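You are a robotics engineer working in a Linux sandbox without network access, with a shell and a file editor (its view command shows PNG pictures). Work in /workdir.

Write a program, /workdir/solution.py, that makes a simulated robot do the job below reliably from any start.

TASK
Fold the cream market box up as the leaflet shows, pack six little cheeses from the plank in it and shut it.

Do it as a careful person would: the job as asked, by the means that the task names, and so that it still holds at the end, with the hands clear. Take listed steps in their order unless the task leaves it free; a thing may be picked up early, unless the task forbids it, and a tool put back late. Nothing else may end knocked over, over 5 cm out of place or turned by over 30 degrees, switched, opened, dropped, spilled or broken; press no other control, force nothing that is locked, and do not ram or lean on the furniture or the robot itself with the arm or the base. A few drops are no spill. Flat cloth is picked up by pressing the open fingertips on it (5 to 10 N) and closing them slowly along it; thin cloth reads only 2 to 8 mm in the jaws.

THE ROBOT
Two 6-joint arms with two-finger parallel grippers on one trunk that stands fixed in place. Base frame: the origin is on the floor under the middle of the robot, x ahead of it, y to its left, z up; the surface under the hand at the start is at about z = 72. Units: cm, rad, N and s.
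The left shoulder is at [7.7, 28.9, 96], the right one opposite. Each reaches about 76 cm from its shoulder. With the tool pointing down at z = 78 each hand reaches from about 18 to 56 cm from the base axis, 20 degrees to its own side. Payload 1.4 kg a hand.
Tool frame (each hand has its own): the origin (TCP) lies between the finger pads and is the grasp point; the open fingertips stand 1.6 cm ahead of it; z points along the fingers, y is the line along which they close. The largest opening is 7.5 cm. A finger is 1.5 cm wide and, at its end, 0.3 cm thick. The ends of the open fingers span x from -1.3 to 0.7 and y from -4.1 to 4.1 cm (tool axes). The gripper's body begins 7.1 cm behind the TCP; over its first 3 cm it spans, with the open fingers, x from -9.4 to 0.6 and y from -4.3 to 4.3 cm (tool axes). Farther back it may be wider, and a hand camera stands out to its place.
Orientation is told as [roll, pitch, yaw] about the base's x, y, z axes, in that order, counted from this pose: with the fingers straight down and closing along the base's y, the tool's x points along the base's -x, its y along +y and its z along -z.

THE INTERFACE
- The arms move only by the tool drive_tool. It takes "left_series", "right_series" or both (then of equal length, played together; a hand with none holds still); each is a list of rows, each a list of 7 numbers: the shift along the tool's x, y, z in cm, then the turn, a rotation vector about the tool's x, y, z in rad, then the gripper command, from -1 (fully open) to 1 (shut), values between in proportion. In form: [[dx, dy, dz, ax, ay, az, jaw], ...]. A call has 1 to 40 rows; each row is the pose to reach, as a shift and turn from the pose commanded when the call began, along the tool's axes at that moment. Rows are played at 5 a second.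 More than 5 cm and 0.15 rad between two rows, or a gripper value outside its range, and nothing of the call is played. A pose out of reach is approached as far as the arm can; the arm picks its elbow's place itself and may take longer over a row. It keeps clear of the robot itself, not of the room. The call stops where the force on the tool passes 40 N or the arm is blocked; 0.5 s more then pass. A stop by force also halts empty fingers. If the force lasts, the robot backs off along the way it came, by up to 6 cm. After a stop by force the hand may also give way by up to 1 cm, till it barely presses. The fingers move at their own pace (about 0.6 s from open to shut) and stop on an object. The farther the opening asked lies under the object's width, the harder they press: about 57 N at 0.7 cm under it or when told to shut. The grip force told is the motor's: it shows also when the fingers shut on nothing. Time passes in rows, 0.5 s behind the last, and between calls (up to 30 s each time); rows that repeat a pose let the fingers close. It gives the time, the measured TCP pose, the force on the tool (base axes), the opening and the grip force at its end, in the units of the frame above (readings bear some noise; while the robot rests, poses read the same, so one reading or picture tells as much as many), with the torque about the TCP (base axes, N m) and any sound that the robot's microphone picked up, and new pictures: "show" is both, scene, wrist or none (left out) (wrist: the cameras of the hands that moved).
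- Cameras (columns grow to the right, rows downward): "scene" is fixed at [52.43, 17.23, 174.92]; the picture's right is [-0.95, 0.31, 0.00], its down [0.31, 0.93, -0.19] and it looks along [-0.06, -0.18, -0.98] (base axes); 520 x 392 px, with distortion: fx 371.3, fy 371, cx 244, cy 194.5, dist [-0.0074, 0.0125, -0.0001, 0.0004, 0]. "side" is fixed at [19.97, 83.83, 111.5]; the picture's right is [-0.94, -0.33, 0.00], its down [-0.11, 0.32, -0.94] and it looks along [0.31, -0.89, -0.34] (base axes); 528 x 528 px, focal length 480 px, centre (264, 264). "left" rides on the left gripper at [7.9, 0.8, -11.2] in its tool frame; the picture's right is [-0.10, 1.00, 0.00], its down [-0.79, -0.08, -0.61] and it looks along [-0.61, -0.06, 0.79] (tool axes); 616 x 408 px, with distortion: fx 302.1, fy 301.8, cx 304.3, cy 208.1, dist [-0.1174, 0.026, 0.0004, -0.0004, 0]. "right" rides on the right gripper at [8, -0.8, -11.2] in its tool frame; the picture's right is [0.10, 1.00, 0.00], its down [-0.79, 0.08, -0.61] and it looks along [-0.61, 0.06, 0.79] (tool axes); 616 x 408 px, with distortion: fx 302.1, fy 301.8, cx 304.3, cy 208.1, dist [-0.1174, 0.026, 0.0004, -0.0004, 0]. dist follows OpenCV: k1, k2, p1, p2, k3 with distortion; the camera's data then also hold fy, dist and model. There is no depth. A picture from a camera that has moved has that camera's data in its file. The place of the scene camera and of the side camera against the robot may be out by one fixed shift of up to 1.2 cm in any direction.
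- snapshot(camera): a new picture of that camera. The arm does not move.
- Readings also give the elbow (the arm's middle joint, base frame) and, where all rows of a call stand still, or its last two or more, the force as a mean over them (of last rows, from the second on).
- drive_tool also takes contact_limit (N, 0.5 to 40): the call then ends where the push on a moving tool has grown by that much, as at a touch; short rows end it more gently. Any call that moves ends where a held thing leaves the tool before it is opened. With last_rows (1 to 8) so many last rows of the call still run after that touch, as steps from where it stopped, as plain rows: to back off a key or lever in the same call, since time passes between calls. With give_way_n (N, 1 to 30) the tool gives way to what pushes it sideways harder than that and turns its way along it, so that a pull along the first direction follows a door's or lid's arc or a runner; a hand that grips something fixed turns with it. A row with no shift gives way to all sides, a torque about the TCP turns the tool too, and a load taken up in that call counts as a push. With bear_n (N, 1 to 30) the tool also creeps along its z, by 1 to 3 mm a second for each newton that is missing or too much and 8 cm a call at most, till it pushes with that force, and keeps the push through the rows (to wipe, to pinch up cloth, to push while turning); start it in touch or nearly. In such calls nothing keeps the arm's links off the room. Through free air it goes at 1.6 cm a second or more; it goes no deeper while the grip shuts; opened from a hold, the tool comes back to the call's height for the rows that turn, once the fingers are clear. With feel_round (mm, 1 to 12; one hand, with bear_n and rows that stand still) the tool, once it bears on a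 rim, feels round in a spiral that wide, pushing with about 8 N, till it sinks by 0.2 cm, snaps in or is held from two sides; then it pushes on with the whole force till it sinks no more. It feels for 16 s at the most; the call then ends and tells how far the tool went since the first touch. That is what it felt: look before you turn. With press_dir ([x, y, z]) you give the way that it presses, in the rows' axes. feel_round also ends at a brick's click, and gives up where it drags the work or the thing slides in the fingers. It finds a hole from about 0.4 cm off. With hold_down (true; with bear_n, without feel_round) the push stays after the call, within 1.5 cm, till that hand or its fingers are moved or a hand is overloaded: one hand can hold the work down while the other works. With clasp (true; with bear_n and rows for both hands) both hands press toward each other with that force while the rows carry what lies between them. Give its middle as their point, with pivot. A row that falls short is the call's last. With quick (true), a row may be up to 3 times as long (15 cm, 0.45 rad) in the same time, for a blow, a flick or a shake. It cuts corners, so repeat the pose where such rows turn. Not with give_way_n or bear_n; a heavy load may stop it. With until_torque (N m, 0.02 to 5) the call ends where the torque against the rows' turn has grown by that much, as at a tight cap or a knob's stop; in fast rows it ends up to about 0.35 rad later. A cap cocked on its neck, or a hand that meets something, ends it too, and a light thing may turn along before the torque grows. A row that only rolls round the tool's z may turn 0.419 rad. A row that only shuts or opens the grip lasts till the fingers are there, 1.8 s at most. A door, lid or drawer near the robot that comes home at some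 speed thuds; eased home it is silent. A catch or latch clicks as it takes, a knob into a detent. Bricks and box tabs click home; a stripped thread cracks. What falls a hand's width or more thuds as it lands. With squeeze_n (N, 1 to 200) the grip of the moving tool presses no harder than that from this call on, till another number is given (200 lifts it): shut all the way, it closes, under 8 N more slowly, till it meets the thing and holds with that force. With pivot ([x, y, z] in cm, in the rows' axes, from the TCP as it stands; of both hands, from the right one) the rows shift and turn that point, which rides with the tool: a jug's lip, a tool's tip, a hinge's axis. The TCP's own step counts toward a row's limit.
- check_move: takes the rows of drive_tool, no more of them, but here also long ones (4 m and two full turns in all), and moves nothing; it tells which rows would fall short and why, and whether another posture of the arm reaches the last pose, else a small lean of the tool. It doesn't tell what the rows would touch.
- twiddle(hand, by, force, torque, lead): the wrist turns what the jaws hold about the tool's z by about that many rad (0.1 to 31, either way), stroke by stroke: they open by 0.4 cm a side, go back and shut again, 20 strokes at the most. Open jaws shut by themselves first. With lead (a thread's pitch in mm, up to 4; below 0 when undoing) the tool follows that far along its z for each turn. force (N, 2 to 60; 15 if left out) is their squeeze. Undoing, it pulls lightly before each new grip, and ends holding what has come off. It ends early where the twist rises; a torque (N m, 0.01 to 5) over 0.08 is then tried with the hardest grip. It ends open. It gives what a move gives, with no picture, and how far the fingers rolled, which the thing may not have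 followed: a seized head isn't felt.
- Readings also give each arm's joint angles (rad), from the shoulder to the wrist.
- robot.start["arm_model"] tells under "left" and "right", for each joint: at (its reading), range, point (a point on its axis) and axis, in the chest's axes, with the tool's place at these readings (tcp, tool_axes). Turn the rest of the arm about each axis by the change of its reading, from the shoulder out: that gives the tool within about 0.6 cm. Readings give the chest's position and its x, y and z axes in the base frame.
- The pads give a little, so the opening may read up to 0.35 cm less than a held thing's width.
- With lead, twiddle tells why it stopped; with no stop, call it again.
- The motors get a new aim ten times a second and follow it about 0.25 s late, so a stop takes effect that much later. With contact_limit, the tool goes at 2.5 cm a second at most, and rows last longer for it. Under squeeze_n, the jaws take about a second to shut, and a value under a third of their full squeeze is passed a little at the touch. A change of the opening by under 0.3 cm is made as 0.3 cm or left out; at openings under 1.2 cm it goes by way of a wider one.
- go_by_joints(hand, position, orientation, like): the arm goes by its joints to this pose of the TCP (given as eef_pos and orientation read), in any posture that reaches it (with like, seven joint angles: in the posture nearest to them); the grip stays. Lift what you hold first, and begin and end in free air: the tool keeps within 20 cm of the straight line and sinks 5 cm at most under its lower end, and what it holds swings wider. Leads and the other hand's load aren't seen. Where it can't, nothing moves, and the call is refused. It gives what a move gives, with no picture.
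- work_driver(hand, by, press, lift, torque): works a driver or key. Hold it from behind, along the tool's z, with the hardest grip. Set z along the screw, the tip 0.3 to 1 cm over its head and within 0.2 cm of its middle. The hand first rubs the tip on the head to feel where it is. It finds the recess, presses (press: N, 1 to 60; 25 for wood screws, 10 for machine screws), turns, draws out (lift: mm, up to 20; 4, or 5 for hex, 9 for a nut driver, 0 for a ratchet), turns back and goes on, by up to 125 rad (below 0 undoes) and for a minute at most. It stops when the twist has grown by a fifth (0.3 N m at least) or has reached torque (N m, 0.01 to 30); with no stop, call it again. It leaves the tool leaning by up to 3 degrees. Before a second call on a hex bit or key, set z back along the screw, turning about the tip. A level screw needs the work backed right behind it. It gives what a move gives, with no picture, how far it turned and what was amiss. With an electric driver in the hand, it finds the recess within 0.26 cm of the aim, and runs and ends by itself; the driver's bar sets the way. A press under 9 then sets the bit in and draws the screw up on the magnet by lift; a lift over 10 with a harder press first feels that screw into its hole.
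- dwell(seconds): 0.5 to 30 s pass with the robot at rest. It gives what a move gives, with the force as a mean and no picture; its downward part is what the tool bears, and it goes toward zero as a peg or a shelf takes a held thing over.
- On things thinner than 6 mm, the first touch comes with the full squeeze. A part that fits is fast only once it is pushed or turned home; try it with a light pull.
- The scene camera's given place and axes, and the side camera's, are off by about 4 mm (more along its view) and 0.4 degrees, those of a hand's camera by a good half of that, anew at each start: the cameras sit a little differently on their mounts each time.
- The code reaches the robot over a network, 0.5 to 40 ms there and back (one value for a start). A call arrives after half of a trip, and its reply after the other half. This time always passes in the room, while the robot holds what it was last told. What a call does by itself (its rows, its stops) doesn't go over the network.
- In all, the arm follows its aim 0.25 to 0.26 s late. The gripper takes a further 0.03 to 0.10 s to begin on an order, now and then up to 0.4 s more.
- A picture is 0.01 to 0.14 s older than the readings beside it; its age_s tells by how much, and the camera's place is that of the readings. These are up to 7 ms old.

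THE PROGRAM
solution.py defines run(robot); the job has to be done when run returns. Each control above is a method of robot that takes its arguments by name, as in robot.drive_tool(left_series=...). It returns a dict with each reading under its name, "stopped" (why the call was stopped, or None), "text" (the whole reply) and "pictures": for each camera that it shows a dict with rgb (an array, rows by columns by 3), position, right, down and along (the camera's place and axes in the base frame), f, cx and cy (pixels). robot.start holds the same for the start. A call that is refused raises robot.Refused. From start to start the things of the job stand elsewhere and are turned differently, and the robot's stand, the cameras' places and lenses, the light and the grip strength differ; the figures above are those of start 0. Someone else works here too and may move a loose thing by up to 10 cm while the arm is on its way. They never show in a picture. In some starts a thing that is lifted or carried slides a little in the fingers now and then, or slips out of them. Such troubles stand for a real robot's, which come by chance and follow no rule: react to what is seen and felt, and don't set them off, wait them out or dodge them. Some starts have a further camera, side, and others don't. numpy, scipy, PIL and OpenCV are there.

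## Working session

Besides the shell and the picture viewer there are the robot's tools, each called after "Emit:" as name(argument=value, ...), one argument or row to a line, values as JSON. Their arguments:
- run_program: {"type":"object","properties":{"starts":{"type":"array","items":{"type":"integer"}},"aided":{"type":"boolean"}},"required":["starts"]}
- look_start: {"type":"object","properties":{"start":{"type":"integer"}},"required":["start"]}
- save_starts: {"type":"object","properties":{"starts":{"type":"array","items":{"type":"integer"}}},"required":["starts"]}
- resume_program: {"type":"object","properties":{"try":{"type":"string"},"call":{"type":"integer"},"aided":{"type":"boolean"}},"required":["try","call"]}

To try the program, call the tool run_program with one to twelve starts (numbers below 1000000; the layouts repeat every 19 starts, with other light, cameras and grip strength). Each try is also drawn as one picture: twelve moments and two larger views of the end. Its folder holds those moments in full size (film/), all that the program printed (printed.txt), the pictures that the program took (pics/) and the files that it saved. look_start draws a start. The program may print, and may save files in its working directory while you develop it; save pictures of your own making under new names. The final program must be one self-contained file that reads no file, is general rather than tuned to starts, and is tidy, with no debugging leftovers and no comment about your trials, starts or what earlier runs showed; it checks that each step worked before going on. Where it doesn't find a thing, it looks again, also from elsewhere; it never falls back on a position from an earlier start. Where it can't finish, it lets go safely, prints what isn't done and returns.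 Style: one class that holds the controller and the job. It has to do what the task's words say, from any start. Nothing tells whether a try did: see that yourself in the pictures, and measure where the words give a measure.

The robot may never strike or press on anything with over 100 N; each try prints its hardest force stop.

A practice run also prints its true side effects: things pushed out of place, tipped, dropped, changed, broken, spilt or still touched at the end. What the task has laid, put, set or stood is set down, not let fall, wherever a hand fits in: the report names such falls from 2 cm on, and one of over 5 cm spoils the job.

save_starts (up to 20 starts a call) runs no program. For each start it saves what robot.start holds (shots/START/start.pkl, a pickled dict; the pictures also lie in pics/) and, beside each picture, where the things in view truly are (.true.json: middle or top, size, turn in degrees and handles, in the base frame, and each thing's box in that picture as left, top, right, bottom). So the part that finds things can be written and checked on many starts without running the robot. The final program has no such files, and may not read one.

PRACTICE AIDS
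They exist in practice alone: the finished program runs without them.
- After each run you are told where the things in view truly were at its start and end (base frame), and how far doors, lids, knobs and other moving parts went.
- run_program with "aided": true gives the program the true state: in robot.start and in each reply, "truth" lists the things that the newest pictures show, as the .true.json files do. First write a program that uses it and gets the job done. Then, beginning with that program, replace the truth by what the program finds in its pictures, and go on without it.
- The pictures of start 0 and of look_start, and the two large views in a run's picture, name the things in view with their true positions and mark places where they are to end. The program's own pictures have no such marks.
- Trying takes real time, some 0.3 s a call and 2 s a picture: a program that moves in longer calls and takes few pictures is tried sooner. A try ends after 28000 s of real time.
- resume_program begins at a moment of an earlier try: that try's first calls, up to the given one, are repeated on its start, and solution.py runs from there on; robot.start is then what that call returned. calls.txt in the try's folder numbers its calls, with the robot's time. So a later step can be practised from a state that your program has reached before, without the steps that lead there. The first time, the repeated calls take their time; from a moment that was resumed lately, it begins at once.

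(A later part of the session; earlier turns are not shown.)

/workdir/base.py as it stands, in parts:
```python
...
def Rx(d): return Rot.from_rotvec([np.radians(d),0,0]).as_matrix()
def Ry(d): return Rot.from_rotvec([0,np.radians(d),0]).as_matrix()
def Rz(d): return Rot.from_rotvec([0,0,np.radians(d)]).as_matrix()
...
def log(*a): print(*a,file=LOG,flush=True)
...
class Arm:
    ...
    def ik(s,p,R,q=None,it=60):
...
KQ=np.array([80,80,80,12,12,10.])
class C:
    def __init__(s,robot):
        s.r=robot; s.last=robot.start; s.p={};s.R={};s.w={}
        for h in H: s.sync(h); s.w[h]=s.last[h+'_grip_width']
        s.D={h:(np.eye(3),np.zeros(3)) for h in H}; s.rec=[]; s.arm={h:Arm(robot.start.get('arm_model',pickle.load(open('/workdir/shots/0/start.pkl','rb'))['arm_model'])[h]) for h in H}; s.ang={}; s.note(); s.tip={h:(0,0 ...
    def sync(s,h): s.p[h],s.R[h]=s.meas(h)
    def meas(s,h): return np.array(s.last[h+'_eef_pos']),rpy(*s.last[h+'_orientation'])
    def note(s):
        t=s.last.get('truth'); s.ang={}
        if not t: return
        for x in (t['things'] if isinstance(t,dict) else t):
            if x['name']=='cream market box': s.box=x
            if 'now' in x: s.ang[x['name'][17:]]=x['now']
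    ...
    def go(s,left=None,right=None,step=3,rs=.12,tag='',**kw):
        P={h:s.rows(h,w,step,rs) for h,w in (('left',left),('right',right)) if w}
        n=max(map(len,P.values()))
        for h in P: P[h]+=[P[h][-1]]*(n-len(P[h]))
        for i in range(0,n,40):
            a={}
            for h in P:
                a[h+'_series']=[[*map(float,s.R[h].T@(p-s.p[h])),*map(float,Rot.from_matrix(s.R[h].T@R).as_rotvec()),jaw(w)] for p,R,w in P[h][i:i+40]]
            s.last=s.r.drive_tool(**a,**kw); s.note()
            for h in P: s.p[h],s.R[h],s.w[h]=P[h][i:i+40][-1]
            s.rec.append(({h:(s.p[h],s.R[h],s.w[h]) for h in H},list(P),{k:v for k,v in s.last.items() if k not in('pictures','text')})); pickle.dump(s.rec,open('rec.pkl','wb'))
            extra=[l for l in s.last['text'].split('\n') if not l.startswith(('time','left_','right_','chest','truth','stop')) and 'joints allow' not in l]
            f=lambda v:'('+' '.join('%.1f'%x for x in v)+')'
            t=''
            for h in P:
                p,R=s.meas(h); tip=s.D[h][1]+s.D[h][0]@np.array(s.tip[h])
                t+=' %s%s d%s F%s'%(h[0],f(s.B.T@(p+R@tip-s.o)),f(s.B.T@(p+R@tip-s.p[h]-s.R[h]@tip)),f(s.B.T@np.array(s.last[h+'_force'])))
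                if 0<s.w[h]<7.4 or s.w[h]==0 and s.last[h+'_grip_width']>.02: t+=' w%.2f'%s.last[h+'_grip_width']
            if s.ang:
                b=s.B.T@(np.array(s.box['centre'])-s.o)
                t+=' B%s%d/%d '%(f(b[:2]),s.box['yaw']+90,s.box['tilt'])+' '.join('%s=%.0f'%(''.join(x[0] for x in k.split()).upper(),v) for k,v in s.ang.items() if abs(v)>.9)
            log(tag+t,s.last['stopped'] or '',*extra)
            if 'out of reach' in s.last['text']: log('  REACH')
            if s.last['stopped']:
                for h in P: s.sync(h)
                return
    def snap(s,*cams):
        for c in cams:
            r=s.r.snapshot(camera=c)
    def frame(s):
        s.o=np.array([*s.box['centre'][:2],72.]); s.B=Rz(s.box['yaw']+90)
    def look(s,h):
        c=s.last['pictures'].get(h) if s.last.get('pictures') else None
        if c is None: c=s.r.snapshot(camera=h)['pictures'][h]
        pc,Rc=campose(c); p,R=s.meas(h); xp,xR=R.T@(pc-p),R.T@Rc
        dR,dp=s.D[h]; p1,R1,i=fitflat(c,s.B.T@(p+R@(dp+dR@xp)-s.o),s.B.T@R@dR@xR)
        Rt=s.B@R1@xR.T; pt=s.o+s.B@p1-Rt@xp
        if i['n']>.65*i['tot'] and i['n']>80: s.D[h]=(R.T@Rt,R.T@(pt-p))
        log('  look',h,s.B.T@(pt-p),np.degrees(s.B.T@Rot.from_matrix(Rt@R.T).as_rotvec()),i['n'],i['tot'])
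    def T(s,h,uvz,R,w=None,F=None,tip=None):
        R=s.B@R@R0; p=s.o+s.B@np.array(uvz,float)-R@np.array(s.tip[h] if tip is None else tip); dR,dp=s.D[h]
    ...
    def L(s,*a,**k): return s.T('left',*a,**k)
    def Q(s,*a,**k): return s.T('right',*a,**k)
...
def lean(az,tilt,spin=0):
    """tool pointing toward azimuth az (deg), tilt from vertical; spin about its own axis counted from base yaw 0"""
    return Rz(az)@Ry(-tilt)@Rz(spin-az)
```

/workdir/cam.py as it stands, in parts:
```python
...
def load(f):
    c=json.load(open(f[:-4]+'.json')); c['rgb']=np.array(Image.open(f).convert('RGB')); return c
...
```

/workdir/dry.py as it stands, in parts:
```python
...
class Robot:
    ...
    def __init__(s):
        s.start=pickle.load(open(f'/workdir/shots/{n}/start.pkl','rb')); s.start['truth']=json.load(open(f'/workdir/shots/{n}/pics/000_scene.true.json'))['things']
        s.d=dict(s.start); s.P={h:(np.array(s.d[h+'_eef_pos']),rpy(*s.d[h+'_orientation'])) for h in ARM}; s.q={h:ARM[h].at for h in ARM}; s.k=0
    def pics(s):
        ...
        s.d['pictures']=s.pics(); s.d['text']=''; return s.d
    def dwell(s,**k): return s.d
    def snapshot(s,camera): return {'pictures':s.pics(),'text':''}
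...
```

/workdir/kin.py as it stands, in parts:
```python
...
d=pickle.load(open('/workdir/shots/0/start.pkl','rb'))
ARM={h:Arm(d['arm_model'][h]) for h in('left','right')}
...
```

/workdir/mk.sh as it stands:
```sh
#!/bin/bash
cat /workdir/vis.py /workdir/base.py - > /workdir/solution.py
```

View /workdir/tmp/s.png

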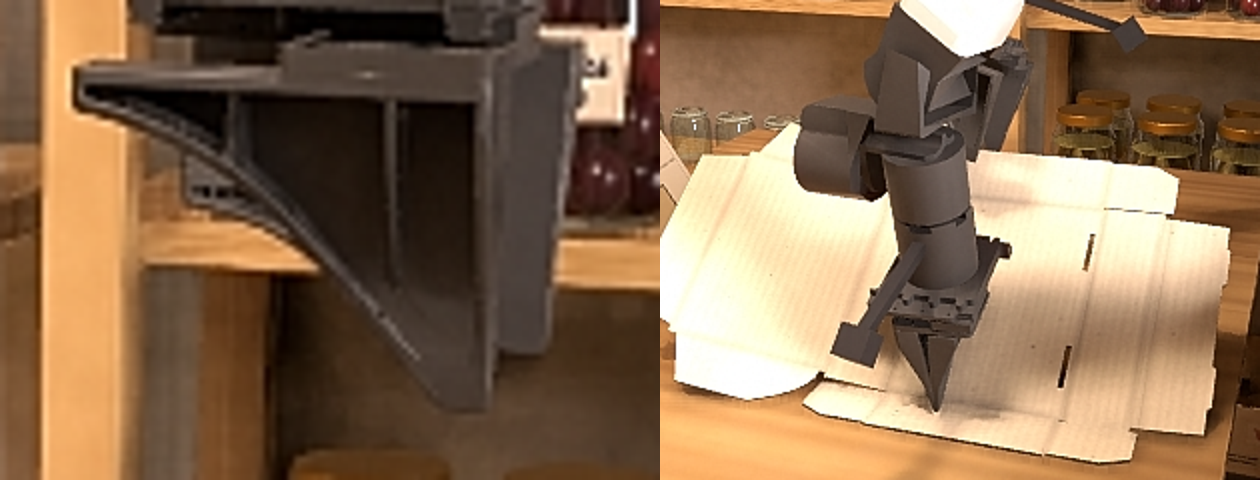

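```bash
cd /workdir && ./mk.sh <<'EOF'
def run(robot):
    c=C(robot); c.frame(); L,Q=c.L,c.Q
    RL=lean(-90,15,-90); RR=Rz(12)@Rx(15)@Ry(0); c.tip['right']=(-.6,-3.75,1.6); U=0
    c.go(left=[L((U,10.6,8),RL,0)],right=[Q((U,-15.8,8),RR,7.5)],show='wrist'); c.look('left'); c.look('right')
    c.go(left=[L((U,10.6,1.2),RL,0),L((U,10.6,.5),RL,0,(0,0,-3)),L((U,10.6,.5),RL,0,(0,-3,-14))],right=[Q((U,-15.5,1.5),RR,7.5)],step=1.5)
    def at(a,R,N=8,r=24.2):
        t=np.radians(a)
        return Q((U,9.65-r*np.cos(t),r*np.sin(t)),R,7.5,(0,N*np.cos(t),-N*np.sin(t)))
    c.go(right=[Q((U,-15.5,-.9),RR,7.5),Q((U,-13.2,-.7),RR,7.5),Q((U,-14.5,0),RR,7.5,(0,8,-3))],step=.7)
    c.go(right=[at(7,RR),at(11,Rz(12)@Rx(15)@Ry(-30),7),at(13,Rz(-10)@Rx(35)@Ry(-30),6)],step=1.2,show='wrist'); c.snap('side')
    c.go(right=[at(13,Rx(55)@Ry(-25),3),at(10,Rx(55)@Ry(-25),0,21.5)],step=1,show='wrist'); c.snap('side')
    a=c.box['tilt']
    if a<6: return
    c.tip['right']=(0,0,1.6)
    def pin(a,b,s,w,dz=0):
        t=np.radians(a)
        return Q((U,9.65-19.3*np.cos(t)-s*np.cos(np.radians(a+b)),dz+.15+19.3*np.sin(t)+s*np.sin(np.radians(a+b))),Rx(90-a-b)@Ry(-25),w)
    c.go(right=[pin(a,35-a,1.8,w) for w in (6,4.5,3,1.5,0,0,0,0,0)],squeeze_n=30,show='wrist'); c.snap('side')
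    c.go(left=[L((U,10.6,.5),RL,0,(0,0,-3)),L((U,18,10),RL,0)],step=1.5)
    c.go(right=[pin(0,40,1.8,0,-.3)],step=1)
    for b in (60,80,100,115):
        c.go(right=[pin(0,b,1.8,0,-.7)]*2,step=1,tag='fold %d'%b); c.snap('side')
        c.go(right=[pin(0,b,1.8,6,.2)]*3,step=1,tag='open')
        c.r.dwell(seconds=5)
        c.go(right=[pin(0,b-12,1.8,6,.2)],step=1,tag='wait')
        c.go(right=[pin(0,b-12,1.8,0,0)]*5,step=1)
EOF
python3 dry.py 0
```

```text
dry ok
```

Emit:
run_program(
  starts=[0],
  aided=true,
)

```text
start 0: the program ran to its end; ended at 67 s after 35 calls; force stops 0; side effects: cheese box right side is still touched; picture: runs/019_start0/film.png
truly, at the start (base frame, cm): cream market box middle [41.6, 13.0, 72.1], turned -88.0 degrees; little cheese middle [45.0, -17.7, 74.2], turned 120.0 degrees; cream market box inside top [41.8, 13.0, 72.3], turned -88.0 degrees; little cheese middle [36.8, -17.7, 74.2], turned -5.0 degrees; little cheese middle [36.8, -9.3, 74.2], turned -59.0 degrees; little cheese middle [53.2, -17.7, 74.2], turned 66.0 degrees; little cheese middle [45.0, -9.3, 74.2], turned -162.0 degrees; little cheese middle [53.2, -9.3, 74.2], turned -56.0 degrees; plank middle [45.0, -13.5, 72.5], turned -90.0 degrees; cream market box front wall middle [32.0, 12.6, 72.1], turned to -0.0 degrees (shut 90.0, open 0.0); cream market box wall top middle [29.2, 12.5, 72.1], turned to 0.0 degrees (shut 90.0, open 0.0); cream market box inner wall middle [26.5, 12.4, 72.1], turned to 0.0 degrees (shut 90.0, open 0.0); cream market box right front ear middle [32.4, 0.5, 72.1], turned to -0.0 degrees (shut 90.0, open 0.0); cream market box right side middle [42.1, 0.9, 72.1], turned to 0.0 degrees (shut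 90.0, open 0.0); cream market box left front ear middle [31.4, 24.7, 72.1], turned to -0.0 degrees (shut 90.0, open 0.0); cream market box left side middle [41.2, 25.1, 72.1], turned to -0.0 degrees (shut 90.0, open 0.0)
truly, at the end (base frame, cm): cream market box middle [44.2, 15.3, 72.2], turned -84.0 degrees; little cheese middle [45.0, -17.7, 74.2], turned 120.0 degrees; cream market box inside top [44.4, 15.4, 72.3], turned -84.0 degrees; little cheese middle [36.8, -17.7, 74.2], turned -5.0 degrees; little cheese middle [36.8, -9.3, 74.2], turned -59.0 degrees; little cheese middle [53.2, -17.7, 74.2], turned 66.0 degrees; little cheese middle [45.0, -9.3, 74.2], turned -162.0 degrees; little cheese middle [53.2, -9.3, 74.2], turned -56.0 degrees; cream market box right side middle [45.3, 4.9, 74.4], turned to 68.6 degrees (shut 90.0, open 0.0); cream market box right front ear middle [35.6, 3.9, 74.4], turned to -0.0 degrees (shut 90.0, open 0.0); cream market box left side middle [42.9, 27.4, 72.2], turned to 0.9 degrees (shut 90.0, open 0.0); cream market box right back ear middle [54.8, 5.8, 74.4], turned to -0.0 degrees (shut 90.0, open 0.0); cream market box front wall middle [34.6, 14.4, 72.2], turned to 0.0 degrees (shut 90.0, open 0.0); cream market box wall top middle [31.8, 14.1, 72.2], turned to 0.0 degrees (shut 90.0, open 0.0); cream market box left front ear middle [33.3, 26.4, 72.2], turned to 0.1 degrees (shut 90.0, open 0.0); cream market box inner wall middle [29.1, 13.8, 72.2], turned to 0.0 degrees (shut 90.0, open 0.0)
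truly, parts that move: cream market box front wall turns from 90 (shut) to 0 (open) degrees: -0 at the start, -0 to 1.2 on the way, 0 at the end; cream market box wall top turns from 90 (shut) to 0 (open) degrees: 0 at the start, 0 to 0 on the way, 0 at the end; cream market box inner wall turns from 90 (shut) to 0 (open) degrees: 0 at the start, 0 to 0 on the way, 0 at the end; cream market box right front ear turns from 90 (shut) to 0 (open) degrees: -0 at the start, -0 to -0 on the way, -0 at the end; cream market box right side turns from 90 (shut) to 0 (open) degrees: 0 at the start, 0 to 110 on the way, 68.6 at the end; cream market box left front ear turns from 90 (shut) to 0 (open) degrees: -0 at the start, -0 to 0.2 on the way, 0.1 at the end; cream market box left side turns from 90 (shut) to 0 (open) degrees: -0 at the start, -0 to 8.7 on the way, 0.9 at the end; cream market box left back ear turns from 90 (shut) to 0 (open) degrees: 0 at the start, 0 to 0.1 on the way, 0.1 at the end
```

```bash
cd /workdir && cat runs/$(ls runs | tail -1)/log.txt
```

```text
 l(-0.2 10.7 8.2) d(-0.2 0.1 0.2) F(-1.4 0.4 0.5) r(0.2 -15.7 8.3) d(0.2 0.1 0.3) F(-0.9 -0.9 0.4) B(0.0 0.0)2/0  
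  look left [ 0.18 -0.7  -0.13] [-0.56 -0.87 -1.67] 339 363
  look right [ 0.52 -0.87 -0.03] [-3.91  0.57  2.25] 263 304
 l(-0.8 10.4 0.1) d(1.9 0.4 1.9) F(1.7 2.9 12.4) r(0.3 -15.6 1.9) d(0.3 -0.1 0.4) F(-0.0 -0.3 -0.7) B(0.0 0.0)2/0  
 r(0.1 -14.0 0.5) d(-0.1 -3.8 0.1) F(2.4 -4.5 3.3) B(0.0 0.0)2/0  
 r(-0.6 -14.2 4.5) d(-0.1 -3.2 -2.1) F(1.7 -3.6 -2.5) B(0.0 0.1)2/8 LS=8 RS=2 BW=2 
 r(-0.3 -12.3 3.2) d(-0.3 -0.7 -0.6) F(-1.2 -1.9 -0.5) B(0.0 0.1)2/9 LS=9 RS=2 FW=1 BW=2 
 r(-0.2 -10.9 3.9) d(-0.2 -0.0 -0.3) F(-0.5 -1.0 -0.3) w0.23 B(0.0 0.1)2/7 RS=27 LS=7 FW=1 BW=2 
 l(0.0 18.1 9.8) d(0.0 0.1 -0.2) F(2.3 0.2 -0.1) B(0.0 0.1)2/7 RS=28 LS=4 FW=1 
 r(0.1 -10.7 1.9) d(0.1 0.4 0.9) F(0.0 0.3 2.5) w0.23 B(0.3 0.4)2/1 RS=36 LS=1 FW=1 
fold 60 r(0.5 -9.8 2.0) d(0.5 0.7 1.0) F(0.3 -1.0 2.1) w0.23 B(0.4 0.5)3/0 RS=57 LS=1 
open r(0.3 -9.4 2.8) d(0.3 1.1 0.9) F(-0.1 1.5 2.5) w5.97 B(0.4 1.7)3/0 RS=26 LS=1 
wait r(0.2 -10.0 3.2) d(0.2 0.8 1.5) F(0.6 0.5 1.2) w5.97 B(0.4 1.7)3/0 RS=26 LS=1 
 r(0.3 -10.3 2.5) d(0.3 0.5 1.0) F(-0.1 0.2 1.6) w0.61 B(0.4 2.0)3/0 RS=38 LS=1 
fold 80 r(0.9 -7.9 3.5) d(0.9 2.1 2.3) F(-1.3 -1.8 5.7) w0.23 B(0.8 2.4)4/0 RS=75 LS=1 
open r(0.2 -9.6 2.8) d(0.2 0.4 0.7) F(-0.3 0.0 0.6) w6.04 B(0.9 3.6)3/0 RS=35 LS=1 
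wait r(-0.1 -10.2 2.4) d(-0.1 0.1 0.3) F(-0.2 0.1 3.6) w6.04 B(0.9 3.6)3/0 RS=35 LS=1 
 r(0.1 -9.9 2.3) d(0.1 0.4 0.5) F(0.8 1.1 -0.6) w2.13 B(0.8 3.2)4/0 RS=27 LS=1 
fold 100 r(1.1 -6.1 4.6) d(1.1 3.2 3.4) F(-3.5 0.7 8.4) w0.23 B(1.7 3.2)5/0 RS=93 LS=1 
open r(0.0 -8.4 3.5) d(0.0 0.9 1.4) F(-1.9 -1.0 0.6) w6.04 B(1.8 4.3)4/0 RS=45 LS=1 
wait r(0.0 -9.4 2.1) d(0.0 0.4 -0.0) F(-0.3 0.4 0.1) w6.04 B(1.6 4.1)4/0 RS=33 LS=1 
 r(0.3 -9.2 2.5) d(0.3 0.5 0.5) F(-0.5 0.0 6.4) w2.24 B(1.6 3.2)6/0 RS=33 LS=1 
fold 115 r(0.9 -6.0 4.3) d(0.9 2.9 3.2) F(-1.9 2.7 8.6) w0.23 B(2.7 2.2)5/0 RS=110 LS=1 
open r(0.6 -8.2 3.6) d(0.6 0.7 1.6) F(-1.0 -0.8 1.4) w6.00 B(2.6 2.4)4/0 RS=56 LS=1 
wait r(0.2 -9.1 2.1) d(0.2 0.1 0.0) F(2.0 2.8 0.1) w6.00 B(2.6 2.4)4/0 RS=56 LS=1 
 r(0.5 -8.6 2.7) d(0.5 0.7 0.8) F(2.4 1.4 1.3) w2.17 B(2.7 2.2)6/0 RS=69 
```

```bash
cd /workdir && head -16 runs/019_start0/calls.txt | cut -c1-150; ls runs/019_start0; python3 - <<'EOF'
from PIL import Image
import glob
fs=sorted(glob.glob('/workdir/runs/019_start0/pics/*side.png'))[1:]
print(fs)
W=Image.new('RGB',(4*340,2*300))
for k,f in enumerate(fs[:8]): W.paste(Image.open(f).crop((170,170,340,320)).resize((340,300),Image.BICUBIC),(k%4*340,k//4*300))
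W.save('/workdir/tmp/s.png')
EOF
```

```text
1 3.2 s drive_tool
2 5.4 s drive_tool
3 8.5 s drive_tool
4 11.7 s drive_tool
5 11.7 s snapshot
6 13.6 s drive_tool
7 13.6 s snapshot
8 18.2 s drive_tool
9 18.2 s snapshot
10 20.9 s drive_tool
11 22.2 s drive_tool
12 23.6 s drive_tool
13 23.6 s snapshot
14 24.7 s drive_tool
15 30.2 s dwell
16 31.1 s drive_tool
calls.txt
film
film.png
log.txt
pics
printed.txt
rec.pkl
solution.py
['/workdir/runs/019_start0/pics/007_side.png', '/workdir/runs/019_start0/pics/009_side.png', '/workdir/runs/019_start0/pics/012_side.png', '/workdir/runs/019_start0/pics/017_side.png', '/workdir/runs/019_start0/pics/024_side.png', '/workdir/runs/019_start0/pics/032_side.png', '/workdir/runs/019_start0/pics/040_side.png']
```

View /workdir/tmp/s.png

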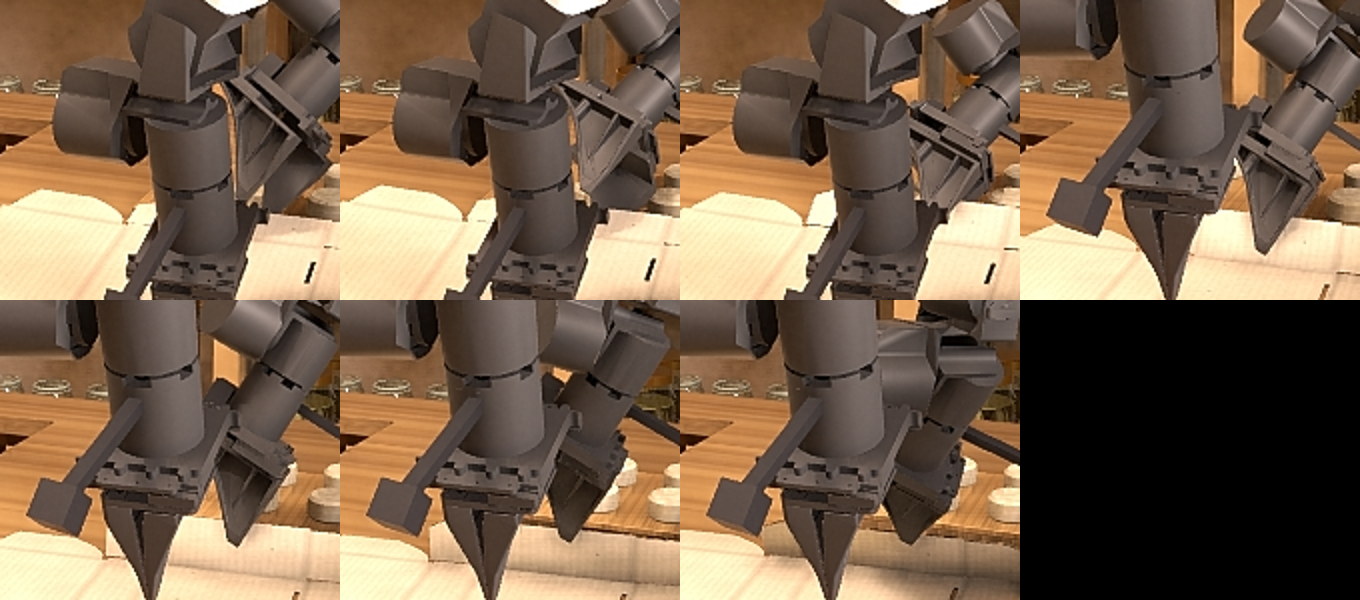

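```bash
cd /workdir && python3 - <<'EOF'
s=open('base.py').read()
s=s.replace("""class C:
    def __init__(s,robot):
        s.r=robot;""","""class Count:
    def __init__(s,r,n=0): s.r=r; s.n=n; s.start=r.start; s.Refused=r.Refused
    def __getattr__(s,k):
        f=getattr(s.r,k)
        def g(**a): x=f(**a); s.n+=1; return x
        return g
class C:
    def resume(s,run,call):
        import glob
        s.states={k:v for k,v in pickle.load(open(glob.glob('/workdir/runs/%03d_*/state.pkl'%run)[0],'rb')).items() if k<=call}
        s.__dict__.update(s.states[call]); s.r.n=call
    def save(s):
        import copy
        s.states[s.r.n]=copy.deepcopy({k:getattr(s,k) for k in('p','R','w','D','o','B','tip')}); pickle.dump(s.states,open('state.pkl','wb'))
    def __init__(s,robot):
        s.states={}; robot=Count(robot)
        s.r=robot;""")
s=s.replace("log(tag+t,","log('%d '%s.r.n+tag+t,")
s=s.replace("""                for h in P: s.sync(h)
                return
""","""                for h in P: s.sync(h)
                s.save(); return
            s.save()
""")
s=s.replace("""i['n'],i['tot'])
    def T""","""i['n'],i['tot']); s.save()
    def T""")
open('base.py','w').write(s)
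EOF
cat > boot.py <<'EOF'
def boot(c,U=0):
    L,Q=c.L,c.Q
    RL=lean(-90,15,-90); RR=Rz(12)@Rx(15)@Ry(0); c.tip['right']=(-.6,-3.75,1.6)
    c.go(left=[L((U,10.6,8),RL,0)],right=[Q((U,-15.8,8),RR,7.5)],show='wrist'); c.look('left'); c.look('right')
    c.go(left=[L((U,10.6,1.2),RL,0),L((U,10.6,.5),RL,0,(0,0,-3)),L((U,10.6,.5),RL,0,(0,-3,-14))],right=[Q((U,-15.5,1.5),RR,7.5)],step=1.5)
    def at(a,R,N=8,r=24.2):
        t=np.radians(a)
        return Q((U,9.65-r*np.cos(t),r*np.sin(t)),R,7.5,(0,N*np.cos(t),-N*np.sin(t)))
    c.go(right=[Q((U,-15.5,-.9),RR,7.5),Q((U,-13.2,-.7),RR,7.5),Q((U,-14.5,0),RR,7.5,(0,8,-3))],step=.7)
    c.go(right=[at(7,RR),at(11,Rz(12)@Rx(15)@Ry(-30),7),at(13,Rz(-10)@Rx(35)@Ry(-30),6),at(13,Rx(55)@Ry(-25),3),at(10,Rx(55)@Ry(-25),0,21.)],step=1.2)
EOF
cat boot.py - <<'EOF' | ./mk.sh
def run(robot):
    c=C(robot); c.frame(); L,Q=c.L,c.Q; U=0; RL=lean(-90,15,-90)
    boot(c)
    a=c.box['tilt']
    c.tip['right']=(0,0,1.6)
    def pin(a,b,s,w,dz=0):
        t=np.radians(a)
        return Q((U,9.65-19.3*np.cos(t)-s*np.cos(np.radians(a+b)),dz+.15+19.3*np.sin(t)+s*np.sin(np.radians(a+b))),Rx(90-a-b)@Ry(-25),w)
    c.go(right=[pin(a,35-a,1.3,w) for w in (6,4.5,3,1.5,0,0,0,0,0)],squeeze_n=40)
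    c.go(left=[L((U,10.6,.5),RL,0,(0,0,-3)),L((U,18,10),RL,0)],step=1.5)
    c.go(right=[pin(0,40,1.3,0,-.3)],step=1)
    for b in (60,80,100,115):
        c.go(right=[pin(0,b,1.3,0,-.9)]*2,step=1,tag='fold %d'%b)
    for k in range(2):
        c.r.dwell(seconds=15); c.go(right=[pin(0,b,1.3,0,-.9)],tag='hold')
    c.go(right=[pin(0,b,1.3,w,0) for w in(1,2,3,4,5,6,6)],step=1,tag='open')
    c.go(right=[pin(0,90,8,7,0)],step=1,tag='up')
    c.r.dwell(seconds=20); c.go(right=[pin(0,90,8,7,0)],tag='wait')
EOF
python3 dry.py 0
```

```text
dry ok
```

Emit:
run_program(
  starts=[0],
  aided=true,
)

```text
start 0: the program ran to its end; ended at 85 s after 19 calls; force stops 0; side effects: none; picture: runs/020_start0/film.png
truly, at the start (base frame, cm): cream market box middle [41.6, 13.0, 72.1], turned -88.0 degrees; little cheese middle [45.0, -17.7, 74.2], turned 120.0 degrees; cream market box inside top [41.8, 13.0, 72.3], turned -88.0 degrees; little cheese middle [36.8, -17.7, 74.2], turned -5.0 degrees; little cheese middle [36.8, -9.3, 74.2], turned -59.0 degrees; little cheese middle [53.2, -17.7, 74.2], turned 66.0 degrees; little cheese middle [45.0, -9.3, 74.2], turned -162.0 degrees; little cheese middle [53.2, -9.3, 74.2], turned -56.0 degrees; plank middle [45.0, -13.5, 72.5], turned -90.0 degrees; cream market box front wall middle [32.0, 12.6, 72.1], turned to -0.0 degrees (shut 90.0, open 0.0); cream market box wall top middle [29.2, 12.5, 72.1], turned to 0.0 degrees (shut 90.0, open 0.0); cream market box inner wall middle [26.5, 12.4, 72.1], turned to 0.0 degrees (shut 90.0, open 0.0); cream market box right front ear middle [32.4, 0.5, 72.1], turned to -0.0 degrees (shut 90.0, open 0.0); cream market box right side middle [42.1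, 0.9, 72.1], turned to 0.0 degrees (shut 90.0, open 0.0); cream market box left front ear middle [31.4, 24.7, 72.1], turned to -0.0 degrees (shut 90.0, open 0.0); cream market box left side middle [41.2, 25.1, 72.1], turned to -0.0 degrees (shut 90.0, open 0.0)
truly, at the end (base frame, cm): cream market box middle [41.9, 14.6, 72.2], turned -87.0 degrees; little cheese middle [45.0, -17.7, 74.2], turned 120.0 degrees; cream market box inside top [42.1, 14.6, 72.3], turned -87.0 degrees; little cheese middle [36.8, -17.7, 74.2], turned -5.0 degrees; little cheese middle [36.8, -9.3, 74.2], turned -59.0 degrees; little cheese middle [53.2, -17.7, 74.2], turned 66.0 degrees; little cheese middle [45.0, -9.3, 74.2], turned -162.0 degrees; little cheese middle [53.2, -9.3, 74.2], turned -56.0 degrees; cream market box right side middle [42.6, 3.9, 74.4], turned to 66.7 degrees (shut 90.0, open 0.0); cream market box right front ear middle [32.9, 3.4, 74.4], turned to 0.0 degrees (shut 90.0, open 0.0); cream market box right back ear middle [52.1, 4.5, 74.4], turned to -0.0 degrees (shut 90.0, open 0.0); cream market box left side middle [41.2, 26.6, 72.2], turned to 1.2 degrees (shut 90.0, open 0.0); cream market box left back ear middle [50.8, 27.2, 72.2], turned to 0.0 degrees (shut 90.0, open 0.0); cream market box left front ear middle [31.5, 26.0, 72.2], turned to 0.2 degrees (shut 90.0, open 0.0); cream market box front wall middle [32.3, 14.0, 72.2], turned to 0.6 degrees (shut 90.0, open 0.0); cream market box back wall middle [51.5, 15.1, 72.2], turned to -0.0 degrees (shut 90.0, open 0.0)
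truly, parts that move: cream market box front wall turns from 90 (shut) to 0 (open) degrees: -0 at the start, -0 to 1 on the way, 0.6 at the end; cream market box wall top turns from 90 (shut) to 0 (open) degrees: 0 at the start, 0 to 0 on the way, -0 at the end; cream market box inner wall turns from 90 (shut) to 0 (open) degrees: 0 at the start, 0 to 0 on the way, 0 at the end; cream market box right front ear turns from 90 (shut) to 0 (open) degrees: -0 at the start, -0 to -0 on the way, 0 at the end; cream market box right side turns from 90 (shut) to 0 (open) degrees: 0 at the start, 0 to 113.4 on the way, 66.7 at the end; cream market box left front ear turns from 90 (shut) to 0 (open) degrees: -0 at the start, -0 to 0.2 on the way, 0.2 at the end; cream market box left side turns from 90 (shut) to 0 (open) degrees: -0 at the start, -0 to 8.8 on the way, 1.2 at the end; cream market box left back ear turns from 90 (shut) to 0 (open) degrees: 0 at the start, 0 to 0 on the way, 0 at the end
```

```bash
cd /workdir && cat runs/$(ls runs | tail -1)/log.txt
```

```text
1  l(-0.2 10.7 8.2) d(-0.2 0.1 0.2) F(-1.4 0.4 0.5) r(0.2 -15.7 8.3) d(0.2 0.1 0.3) F(-0.9 -0.9 0.4) B(0.0 0.0)2/0  
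  look left [ 0.18 -0.7  -0.13] [-0.56 -0.87 -1.67] 339 363
  look right [ 0.52 -0.87 -0.03] [-3.91  0.57  2.25] 263 304
2  l(-0.8 10.4 0.1) d(1.9 0.4 1.9) F(0.6 2.8 10.6) r(0.3 -15.5 1.9) d(0.3 -0.0 0.4) F(-0.2 -0.4 -0.6) B(0.0 0.0)2/0  
3  r(0.1 -14.0 0.5) d(-0.1 -3.8 0.1) F(1.6 -5.5 3.7) B(0.0 0.0)2/0  
4  r(-0.4 -11.9 3.0) d(-0.4 -0.9 -0.7) F(-0.5 -1.8 -0.4) B(0.0 0.1)2/9 LS=9 RS=3 BW=2 
5  r(-0.4 -10.7 3.7) d(-0.4 -0.2 -0.3) F(-1.6 -0.7 0.6) w0.23 B(0.0 0.1)2/7 RS=28 LS=7 FW=1 BW=2 
6  l(-0.1 18.0 9.7) d(-0.1 0.0 -0.3) F(0.9 0.5 -0.6) B(0.1 0.1)2/6 RS=28 LS=4 FW=1 
7  r(-0.0 -10.3 1.5) d(-0.0 0.3 0.9) F(-0.3 -0.8 -0.2) w0.23 B(0.3 0.4)2/0 RS=37 LS=1 FW=1 
8 fold 60 r(0.4 -9.3 1.7) d(0.4 1.0 1.3) F(-0.7 -2.1 3.7) w0.23 B(0.5 0.9)3/0 RS=56 LS=1 
9 fold 80 r(0.5 -8.7 1.8) d(0.5 1.2 1.3) F(-0.3 -1.0 2.6) w0.23 B(0.5 1.0)3/0 RS=77 LS=1 
10 fold 100 r(0.5 -8.2 1.7) d(0.5 1.2 1.2) F(-0.1 -0.6 2.0) w0.23 B(0.5 1.0)4/0 RS=97 LS=1 
11 fold 115 r(0.4 -8.0 1.5) d(0.4 1.1 1.1) F(-1.4 -1.1 1.3) w0.23 B(0.5 0.9)4/0 RS=113 LS=1 
13 hold r(0.5 -8.0 1.5) d(0.5 1.1 1.0) F(-1.1 0.2 2.8) w0.23 B(0.5 0.9)4/0 RS=113 LS=1 
15 hold r(0.5 -8.0 1.5) d(0.5 1.1 1.0) F(-1.4 -0.6 2.0) w0.23 B(0.5 0.9)4/0 RS=113 LS=1 
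16 open r(0.3 -9.8 2.5) d(0.3 -0.7 1.2) F(-0.6 -1.7 1.7) w6.00 B(0.3 1.2)4/0 RS=67 LS=1 
17 up r(-0.1 -9.6 7.9) d(-0.1 0.0 -0.2) F(2.6 3.7 -0.8) w6.99 B(0.4 1.6)3/0 RS=67 LS=1 
19 wait r(-0.2 -9.8 7.9) d(-0.2 -0.1 -0.3) F(-0.1 0.5 -0.5) w6.99 B(0.4 1.6)3/0 RS=67 LS=1 
```

```bash
cd /workdir && ./mk.sh <<'EOF'
def run(robot):
    c=C(robot); c.resume(20,17); L,Q=c.L,c.Q; c.frame()
    c.go(right=[Q((0,-22,14),I,7.5)])
    def pin(b,s,w,dz=0):
        t=np.radians(b)
        return L((0,-9.65-s*np.cos(t),dz+.15+s*np.sin(t)),Rx(90-b)@Ry(-20),w)
    b=67
    c.go(left=[L((0,-8,10),Rx(10)@Ry(-20),4)],show='wrist'); c.look('left')
    for e,hold in ((113,0),(113,4),(130,0),(148,0),(148,20)):
        c.frame()
        c.go(left=[pin(b,7,4),pin(b,1.5,4)]+[pin(b,1.5,0)]*5,step=1.5,squeeze_n=40)
        c.go(left=[pin(b+(e-b)*k/6,1.5,0,-.7*min(k,2)/2) for k in range(1,7)],tag='fold %d'%e)
        if hold: c.r.dwell(seconds=hold)
        c.go(left=[pin(e+(b+5-e)*k/6,1.5,0,-.3) for k in range(1,4)]+[pin((e+b)/2,1.5,w) for w in(1,2,3,4,5)]+[pin((e+b)/2-10,7,5)],tag='open')
        b=c.ang['right side']
EOF
python3 dry.py 0 2>&1 | tail -5
```

```text
call 14 left short by 18.2 [62.3  9.3 86.8] [0.32 1.22 0.46 1.37 1.72 1.83]
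call 15 left short by 36.4 [59.6  9.4 79.5] [0.3  1.41 0.46 1.37 1.61 1.58]
call 16 left short by 33.7 [54.5  9.6 82.1] [0.53 0.69 1.81 0.09 2.23 2.04]
call 17 left short by 18.2 [62.3  9.3 86.8] [0.32 1.22 0.46 1.37 1.72 1.83]
dry ok
```

```bash
cd /workdir && python3 - <<'EOF'
s=open('base.py').read()
s=s.replace("s.__dict__.update(s.states[call]); s.r.n=call\n","""s.__dict__.update(s.states[call]); s.r.n=call
        if hasattr(s.r.r,'setpose'): s.last=s.r.r.setpose(s.p,s.R,s.states[call].get('keep')); s.note()
""")
s=s.replace("s.states[s.r.n]=copy.deepcopy({k:getattr(s,k) for k in('p','R','w','D','o','B','tip')})","s.keep={k:v for k,v in s.last.items() if k not in('pictures','text','arm_model')}; s.states[s.r.n]=copy.deepcopy({k:getattr(s,k) for k in('p','R','w','D','o','B','tip','keep')})")
open('base.py','w').write(s)
s=open('dry.py').read()
s=s.replace("    def dwell(","""    def setpose(s,p,R,keep):
        s.P={h:(p[h],R[h]) for h in ARM}; s.d.update(keep or {})
        for h in ARM: s.q[h],e=ARM[h].ik(p[h],R[h],np.array(s.d[h+'_joint angles'])[[0,1,3,4,5,6]])
        return s.d
    def dwell(""")
open('dry.py','w').write(s)
EOF
sed -n '/^def run/,$p' solution.py > tmp/r.py; sed -i "s/b=c.ang\['right side'\]/b=c.ang.get('right side',67) or 67/" tmp/r.py; ./mk.sh < tmp/r.py; python3 dry.py 0 2>&1 | tail -5
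```

```text
dry ok
```

Emit:
resume_program(
  try="runs/020_start0",
  call=17,
  aided=true,
)

```text
start 0: the program crashed; ended at 64 s after 0 calls; force stops 0; side effects: none; picture: runs/021_start0/film.png
truly, at the start (base frame, cm): cream market box middle [41.6, 13.0, 72.1], turned -88.0 degrees; little cheese middle [45.0, -17.7, 74.2], turned 120.0 degrees; cream market box inside top [41.8, 13.0, 72.3], turned -88.0 degrees; little cheese middle [36.8, -17.7, 74.2], turned -5.0 degrees; little cheese middle [36.8, -9.3, 74.2], turned -59.0 degrees; little cheese middle [53.2, -17.7, 74.2], turned 66.0 degrees; little cheese middle [45.0, -9.3, 74.2], turned -162.0 degrees; little cheese middle [53.2, -9.3, 74.2], turned -56.0 degrees; plank middle [45.0, -13.5, 72.5], turned -90.0 degrees; cream market box front wall middle [32.0, 12.6, 72.1], turned to -0.0 degrees (shut 90.0, open 0.0); cream market box wall top middle [29.2, 12.5, 72.1], turned to 0.0 degrees (shut 90.0, open 0.0); cream market box inner wall middle [26.5, 12.4, 72.1], turned to 0.0 degrees (shut 90.0, open 0.0); cream market box right front ear middle [32.4, 0.5, 72.1], turned to -0.0 degrees (shut 90.0, open 0.0); cream market box right side middle [42.1, 0.9, 72.1], turned to 0.0 degrees (shut 90.0, open 0.0); cream market box left front ear middle [31.4, 24.7, 72.1], turned to -0.0 degrees (shut 90.0, open 0.0); cream market box left side middle [41.2, 25.1, 72.1], turned to -0.0 degrees (shut 90.0, open 0.0)
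truly, at the end (base frame, cm): cream market box middle [41.9, 14.6, 72.2], turned -87.0 degrees; little cheese middle [45.0, -17.7, 74.2], turned 120.0 degrees; cream market box inside top [42.1, 14.6, 72.3], turned -87.0 degrees; little cheese middle [36.8, -17.7, 74.2], turned -5.0 degrees; little cheese middle [36.8, -9.3, 74.2], turned -59.0 degrees; little cheese middle [53.2, -17.7, 74.2], turned 66.0 degrees; little cheese middle [45.0, -9.3, 74.2], turned -162.0 degrees; little cheese middle [53.2, -9.3, 74.2], turned -56.0 degrees; cream market box right side middle [42.6, 3.9, 74.4], turned to 66.7 degrees (shut 90.0, open 0.0); cream market box right front ear middle [32.9, 3.4, 74.4], turned to 0.0 degrees (shut 90.0, open 0.0); cream market box right back ear middle [52.1, 4.5, 74.4], turned to -0.0 degrees (shut 90.0, open 0.0); cream market box left side middle [41.2, 26.6, 72.2], turned to 1.2 degrees (shut 90.0, open 0.0); cream market box left back ear middle [50.8, 27.2, 72.2], turned to 0.0 degrees (shut 90.0, open 0.0); cream market box left front ear middle [31.5, 26.0, 72.2], turned to 0.2 degrees (shut 90.0, open 0.0); cream market box front wall middle [32.3, 14.0, 72.2], turned to 0.6 degrees (shut 90.0, open 0.0); cream market box back wall middle [51.5, 15.1, 72.2], turned to -0.0 degrees (shut 90.0, open 0.0)
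truly, parts that move: cream market box front wall turns from 90 (shut) to 0 (open) degrees: -0 at the start, -0 to 1 on the way, 0.6 at the end; cream market box wall top turns from 90 (shut) to 0 (open) degrees: 0 at the start, 0 to 0 on the way, -0 at the end; cream market box inner wall turns from 90 (shut) to 0 (open) degrees: 0 at the start, 0 to 0 on the way, 0 at the end; cream market box right front ear turns from 90 (shut) to 0 (open) degrees: -0 at the start, -0 to -0 on the way, 0 at the end; cream market box right side turns from 90 (shut) to 0 (open) degrees: 0 at the start, 0 to 113.4 on the way, 66.7 at the end; cream market box left front ear turns from 90 (shut) to 0 (open) degrees: -0 at the start, -0 to 0.2 on the way, 0.2 at the end; cream market box left side turns from 90 (shut) to 0 (open) degrees: -0 at the start, -0 to 8.8 on the way, 1.2 at the end; cream market box left back ear turns from 90 (shut) to 0 (open) degrees: 0 at the start, 0 to 0 on the way, 0 at the end
Traceback (most recent call last):
  File "solution.py", line 218, in run
    c=C(robot); c.resume(20,17); L,Q=c.L,c.Q; c.frame()
                ~~~~~~~~^^^^^^^
  File "solution.py", line 138, in resume
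    if hasattr(s.r.r,'setpose'): s.last=s.r.r.setpose(s.p,s.R,s.states[call].get('keep')); s.note()
                                        ~~~~~~~~~~~~~^^^^^^^^^^^^^^^^^^^^^^^^^^^^^^^^^^^^
TypeError: Robot.__getattr__.<locals>.call() takes 0 positional arguments but 3 were given
```

```bash
cd /workdir && ls runs | tail -1; cat runs/$(ls runs | tail -1)/log.txt; tail -2 runs/$(ls runs | tail -1)/calls.txt
```

```text
021_start0
16 61.4 s drive_tool
17 63.5 s drive_tool
```

```bash
cd /workdir && sed -i "s/if hasattr(s.r.r,'setpose'):/if 'mock' in s.r.start:/" base.py && sed -i "s/        s.d=dict(s.start); s.P=/        s.start['mock']=1; s.d=dict(s.start); s.P=/" dry.py && ./mk.sh < tmp/r.py && python3 dry.py 0 2>&1 | tail -5
```

```text
dry ok
```

Emit:
resume_program(
  try="runs/020_start0",
  call=17,
  aided=true,
)

```text
start 0: the program ran to its end; ended at 136 s after 19 calls; force stops 0; side effects: none; picture: runs/022_start0/film.png
truly, at the start (base frame, cm): cream market box middle [41.6, 13.0, 72.1], turned -88.0 degrees; little cheese middle [45.0, -17.7, 74.2], turned 120.0 degrees; cream market box inside top [41.8, 13.0, 72.3], turned -88.0 degrees; little cheese middle [36.8, -17.7, 74.2], turned -5.0 degrees; little cheese middle [36.8, -9.3, 74.2], turned -59.0 degrees; little cheese middle [53.2, -17.7, 74.2], turned 66.0 degrees; little cheese middle [45.0, -9.3, 74.2], turned -162.0 degrees; little cheese middle [53.2, -9.3, 74.2], turned -56.0 degrees; plank middle [45.0, -13.5, 72.5], turned -90.0 degrees; cream market box front wall middle [32.0, 12.6, 72.1], turned to -0.0 degrees (shut 90.0, open 0.0); cream market box wall top middle [29.2, 12.5, 72.1], turned to 0.0 degrees (shut 90.0, open 0.0); cream market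 box inner wall middle [26.5, 12.4, 72.1], turned to 0.0 degrees (shut 90.0, open 0.0); cream market box right front ear middle [32.4, 0.5, 72.1], turned to -0.0 degrees (shut 90.0, open 0.0); cream market box right side middle [42.1, 0.9, 72.1], turned to 0.0 degrees (shut 90.0, open 0.0); cream market box left front ear middle [31.4, 24.7, 72.1], turned to -0.0 degrees (shut 90.0, open 0.0); cream market box left side middle [41.2, 25.1, 72.1], turned to -0.0 degrees (shut 90.0, open 0.0)
truly, at the end (base frame, cm): cream market box middle [41.9, 14.6, 72.2], turned -87.0 degrees; little cheese middle [45.0, -17.7, 74.2], turned 120.0 degrees; cream market box inside top [42.1, 14.6, 72.3], turned -87.0 degrees; little cheese middle [36.8, -17.7, 74.2], turned -5.0 degrees; little cheese middle [36.8, -9.3, 74.2], turned -59.0 degrees; little cheese middle [53.2, -17.7, 74.2], turned 66.0 degrees; little cheese middle [45.0, -9.3, 74.2], turned -162.0 degrees; little cheese middle [53.2, -9.3, 74.2], turned -56.0 degrees; plank middle [45.0, -13.5, 72.5], turned -90.0 degrees; cream market box right side middle [42.6, 3.9, 74.4], turned to 66.7 degrees (shut 90.0, open 0.0); cream market box right front ear middle [32.9, 3.4, 74.4], turned to 0.0 degrees (shut 90.0, open 0.0); cream market box right back ear middle [52.1, 4.5, 74.4], turned to -0.0 degrees (shut 90.0, open 0.0); cream market box right lid wing middle [61.6, 4.7, 72.2], turned to 0.0 degrees (shut 90.0, open 0.0); cream market box front wall middle [32.3, 14.0, 72.2], turned to 0.6 degrees (shut 90.0, open 0.0); cream market box back wall middle [51.5, 15.1, 72.2], turned to -0.0 degrees (shut 90.0, open 0.0); cream market box wall top middle [29.5, 13.8, 72.2], turned to -0.0 degrees (shut 90.0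, open 0.0)
truly, parts that move: cream market box front wall turns from 90 (shut) to 0 (open) degrees: -0 at the start, -0 to 0.6 on the way, 0.6 at the end; cream market box wall top turns from 90 (shut) to 0 (open) degrees: 0 at the start, 0 to 0 on the way, -0 at the end; cream market box inner wall turns from 90 (shut) to 0 (open) degrees: 0 at the start, 0 to 0 on the way, -0 at the end; cream market box right front ear turns from 90 (shut) to 0 (open) degrees: -0 at the start, -0 to -0 on the way, 0 at the end; cream market box right side turns from 90 (shut) to 0 (open) degrees: 0 at the start, 0 to 66.7 on the way, 66.7 at the end; cream market box left front ear turns from 90 (shut) to 0 (open) degrees: -0 at the start, -0 to 0.2 on the way, 0.2 at the end; cream market box left side turns from 90 (shut) to 0 (open) degrees: -0 at the start, -0 to 1.2 on the way, 1.2 at the end; cream market box right back ear turns from 90 (shut) to 0 (open) degrees: -0 at the start, -0 to -0 on the way, -0 at the end
```

```bash
cd /workdir && ls runs | tail -1; cat runs/$(ls runs | tail -1)/log.txt; tail -2 runs/$(ls runs | tail -1)/calls.txt
```

```text
022_start0
18  r(-0.0 -22.0 14.0) d(-0.0 -0.0 0.0) F(-2.4 -1.4 0.0) B(0.0 0.0)3/0 LS=1 RS=67 
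19  l(0.0 -7.8 10.0) d(0.0 0.2 0.0) F(-0.7 1.9 -0.1) w3.99 B(0.0 0.0)3/0 RS=67 
  look left [ 0.59  0.37 -0.53] [-0.65  0.39 -2.11] 145 166
20  l(-0.1 -7.7 9.5) d(-0.1 2.5 8.0) F(-1.3 1.1 0.2) w3.99 B(0.0 0.0)3/0 RS=67  left hand out of reach, approached as far as the arm can: row 1 (row 1: the arm would meet the other arm; short by 1.5 cm and 0.07 rad)
  REACH
21 fold 113 l(-0.2 -6.9 8.5) d(-0.2 2.2 7.7) F(2.0 -0.8 0.8) B(0.0 0.0)3/0 RS=67 
22 open l(-0.2 -6.9 14.8) d(-0.2 4.0 7.8) F(-2.2 1.8 -1.6) w5.05 B(0.0 0.0)3/0 RS=67 
23  l(-0.1 -7.9 15.1) d(-0.1 2.3 13.6) F(0.6 0.3 0.3) w4.03 B(0.0 0.0)3/0 RS=67  left hand out of reach, approached as far as the arm can: row 2 (row 2: the arm would meet the other arm; short by 0.7 cm and 0.087 rad)
  REACH
24 fold 113 l(-0.1 -7.1 13.7) d(-0.1 1.9 12.9) F(1.9 -0.3 -0.5) B(0.0 0.0)3/0 RS=67 
26 open l(-0.0 -6.8 20.4) d(-0.0 4.1 13.4) F(-0.8 2.5 -0.4) w5.02 B(0.0 0.0)3/0 RS=67 
27  l(-0.0 -8.2 20.4) d(-0.0 2.0 18.8) F(-0.2 0.5 0.2) w4.03 B(0.0 0.0)3/0 RS=67  left hand out of reach, approached as far as the arm can: row 3 (row 3: the arm would meet the other arm; short by 1.2 cm and 0.017 rad)
  REACH
28 fold 130 l(-0.0 -7.1 18.9) d(-0.0 1.6 18.3) F(-0.1 0.3 0.4) B(0.0 0.0)3/0 RS=67 
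29 open l(-0.1 -6.0 25.7) d(-0.1 3.9 18.5) F(0.9 -0.7 1.3) w5.02 B(0.0 0.0)3/0 RS=67 
30  l(-0.3 -8.2 20.1) d(-0.3 2.1 18.6) F(-1.1 0.5 -0.4) B(0.0 0.0)3/0 RS=67 
31 fold 148 l(0.0 -6.9 18.5) d(0.0 1.5 18.2) F(-1.2 -0.4 0.8) B(0.0 0.0)3/0 RS=67 
32 open l(-0.0 -4.7 24.5) d(-0.0 4.1 17.5) F(-0.8 0.4 -1.6) w5.05 B(0.0 0.0)3/0 RS=67 
33  l(-0.2 -8.1 20.0) d(-0.2 2.1 18.5) F(1.2 0.4 0.0) B(0.0 0.0)3/0 RS=67 
34 fold 148 l(-0.1 -6.9 18.4) d(-0.1 1.5 18.1) F(-1.6 -0.2 1.5) B(0.0 0.0)3/0 RS=67 
36 open l(0.1 -4.8 24.5) d(0.1 3.9 17.5) F(-1.1 -0.1 -1.3) w4.98 B(0.0 0.0)3/0 RS=67 
35 133.3 s dwell
36 136.5 s drive_tool
```

```bash
cd /workdir && python3 - <<'EOF'
s=open('base.py').read()
s=s.replace("""            if 'out of reach' in s.last['text']: log('  REACH')
""","""            if 'out of reach' in s.last['text'] and not s.last['stopped']: log('  REACH'); raise Stop
""")
s=s.replace("class Count:","class Stop(Exception): pass\nclass Count:")
open('base.py','w').write(s)
open('mk.sh','w').write('''#!/bin/bash
(cat /workdir/vis.py /workdir/base.py -; cat <<'E'
_run=run
def run(robot):
    try: _run(robot)
    except Stop: pass
E
) > /workdir/solution.py
''')
EOF
sed -i 's/Q((0,-22,14),I,7.5)/Q((-8,-42,16),I,7.5)/' tmp/r.py; ./mk.sh < tmp/r.py && python3 dry.py 0 2>&1 | tail -5
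```

```text
dry ok
```

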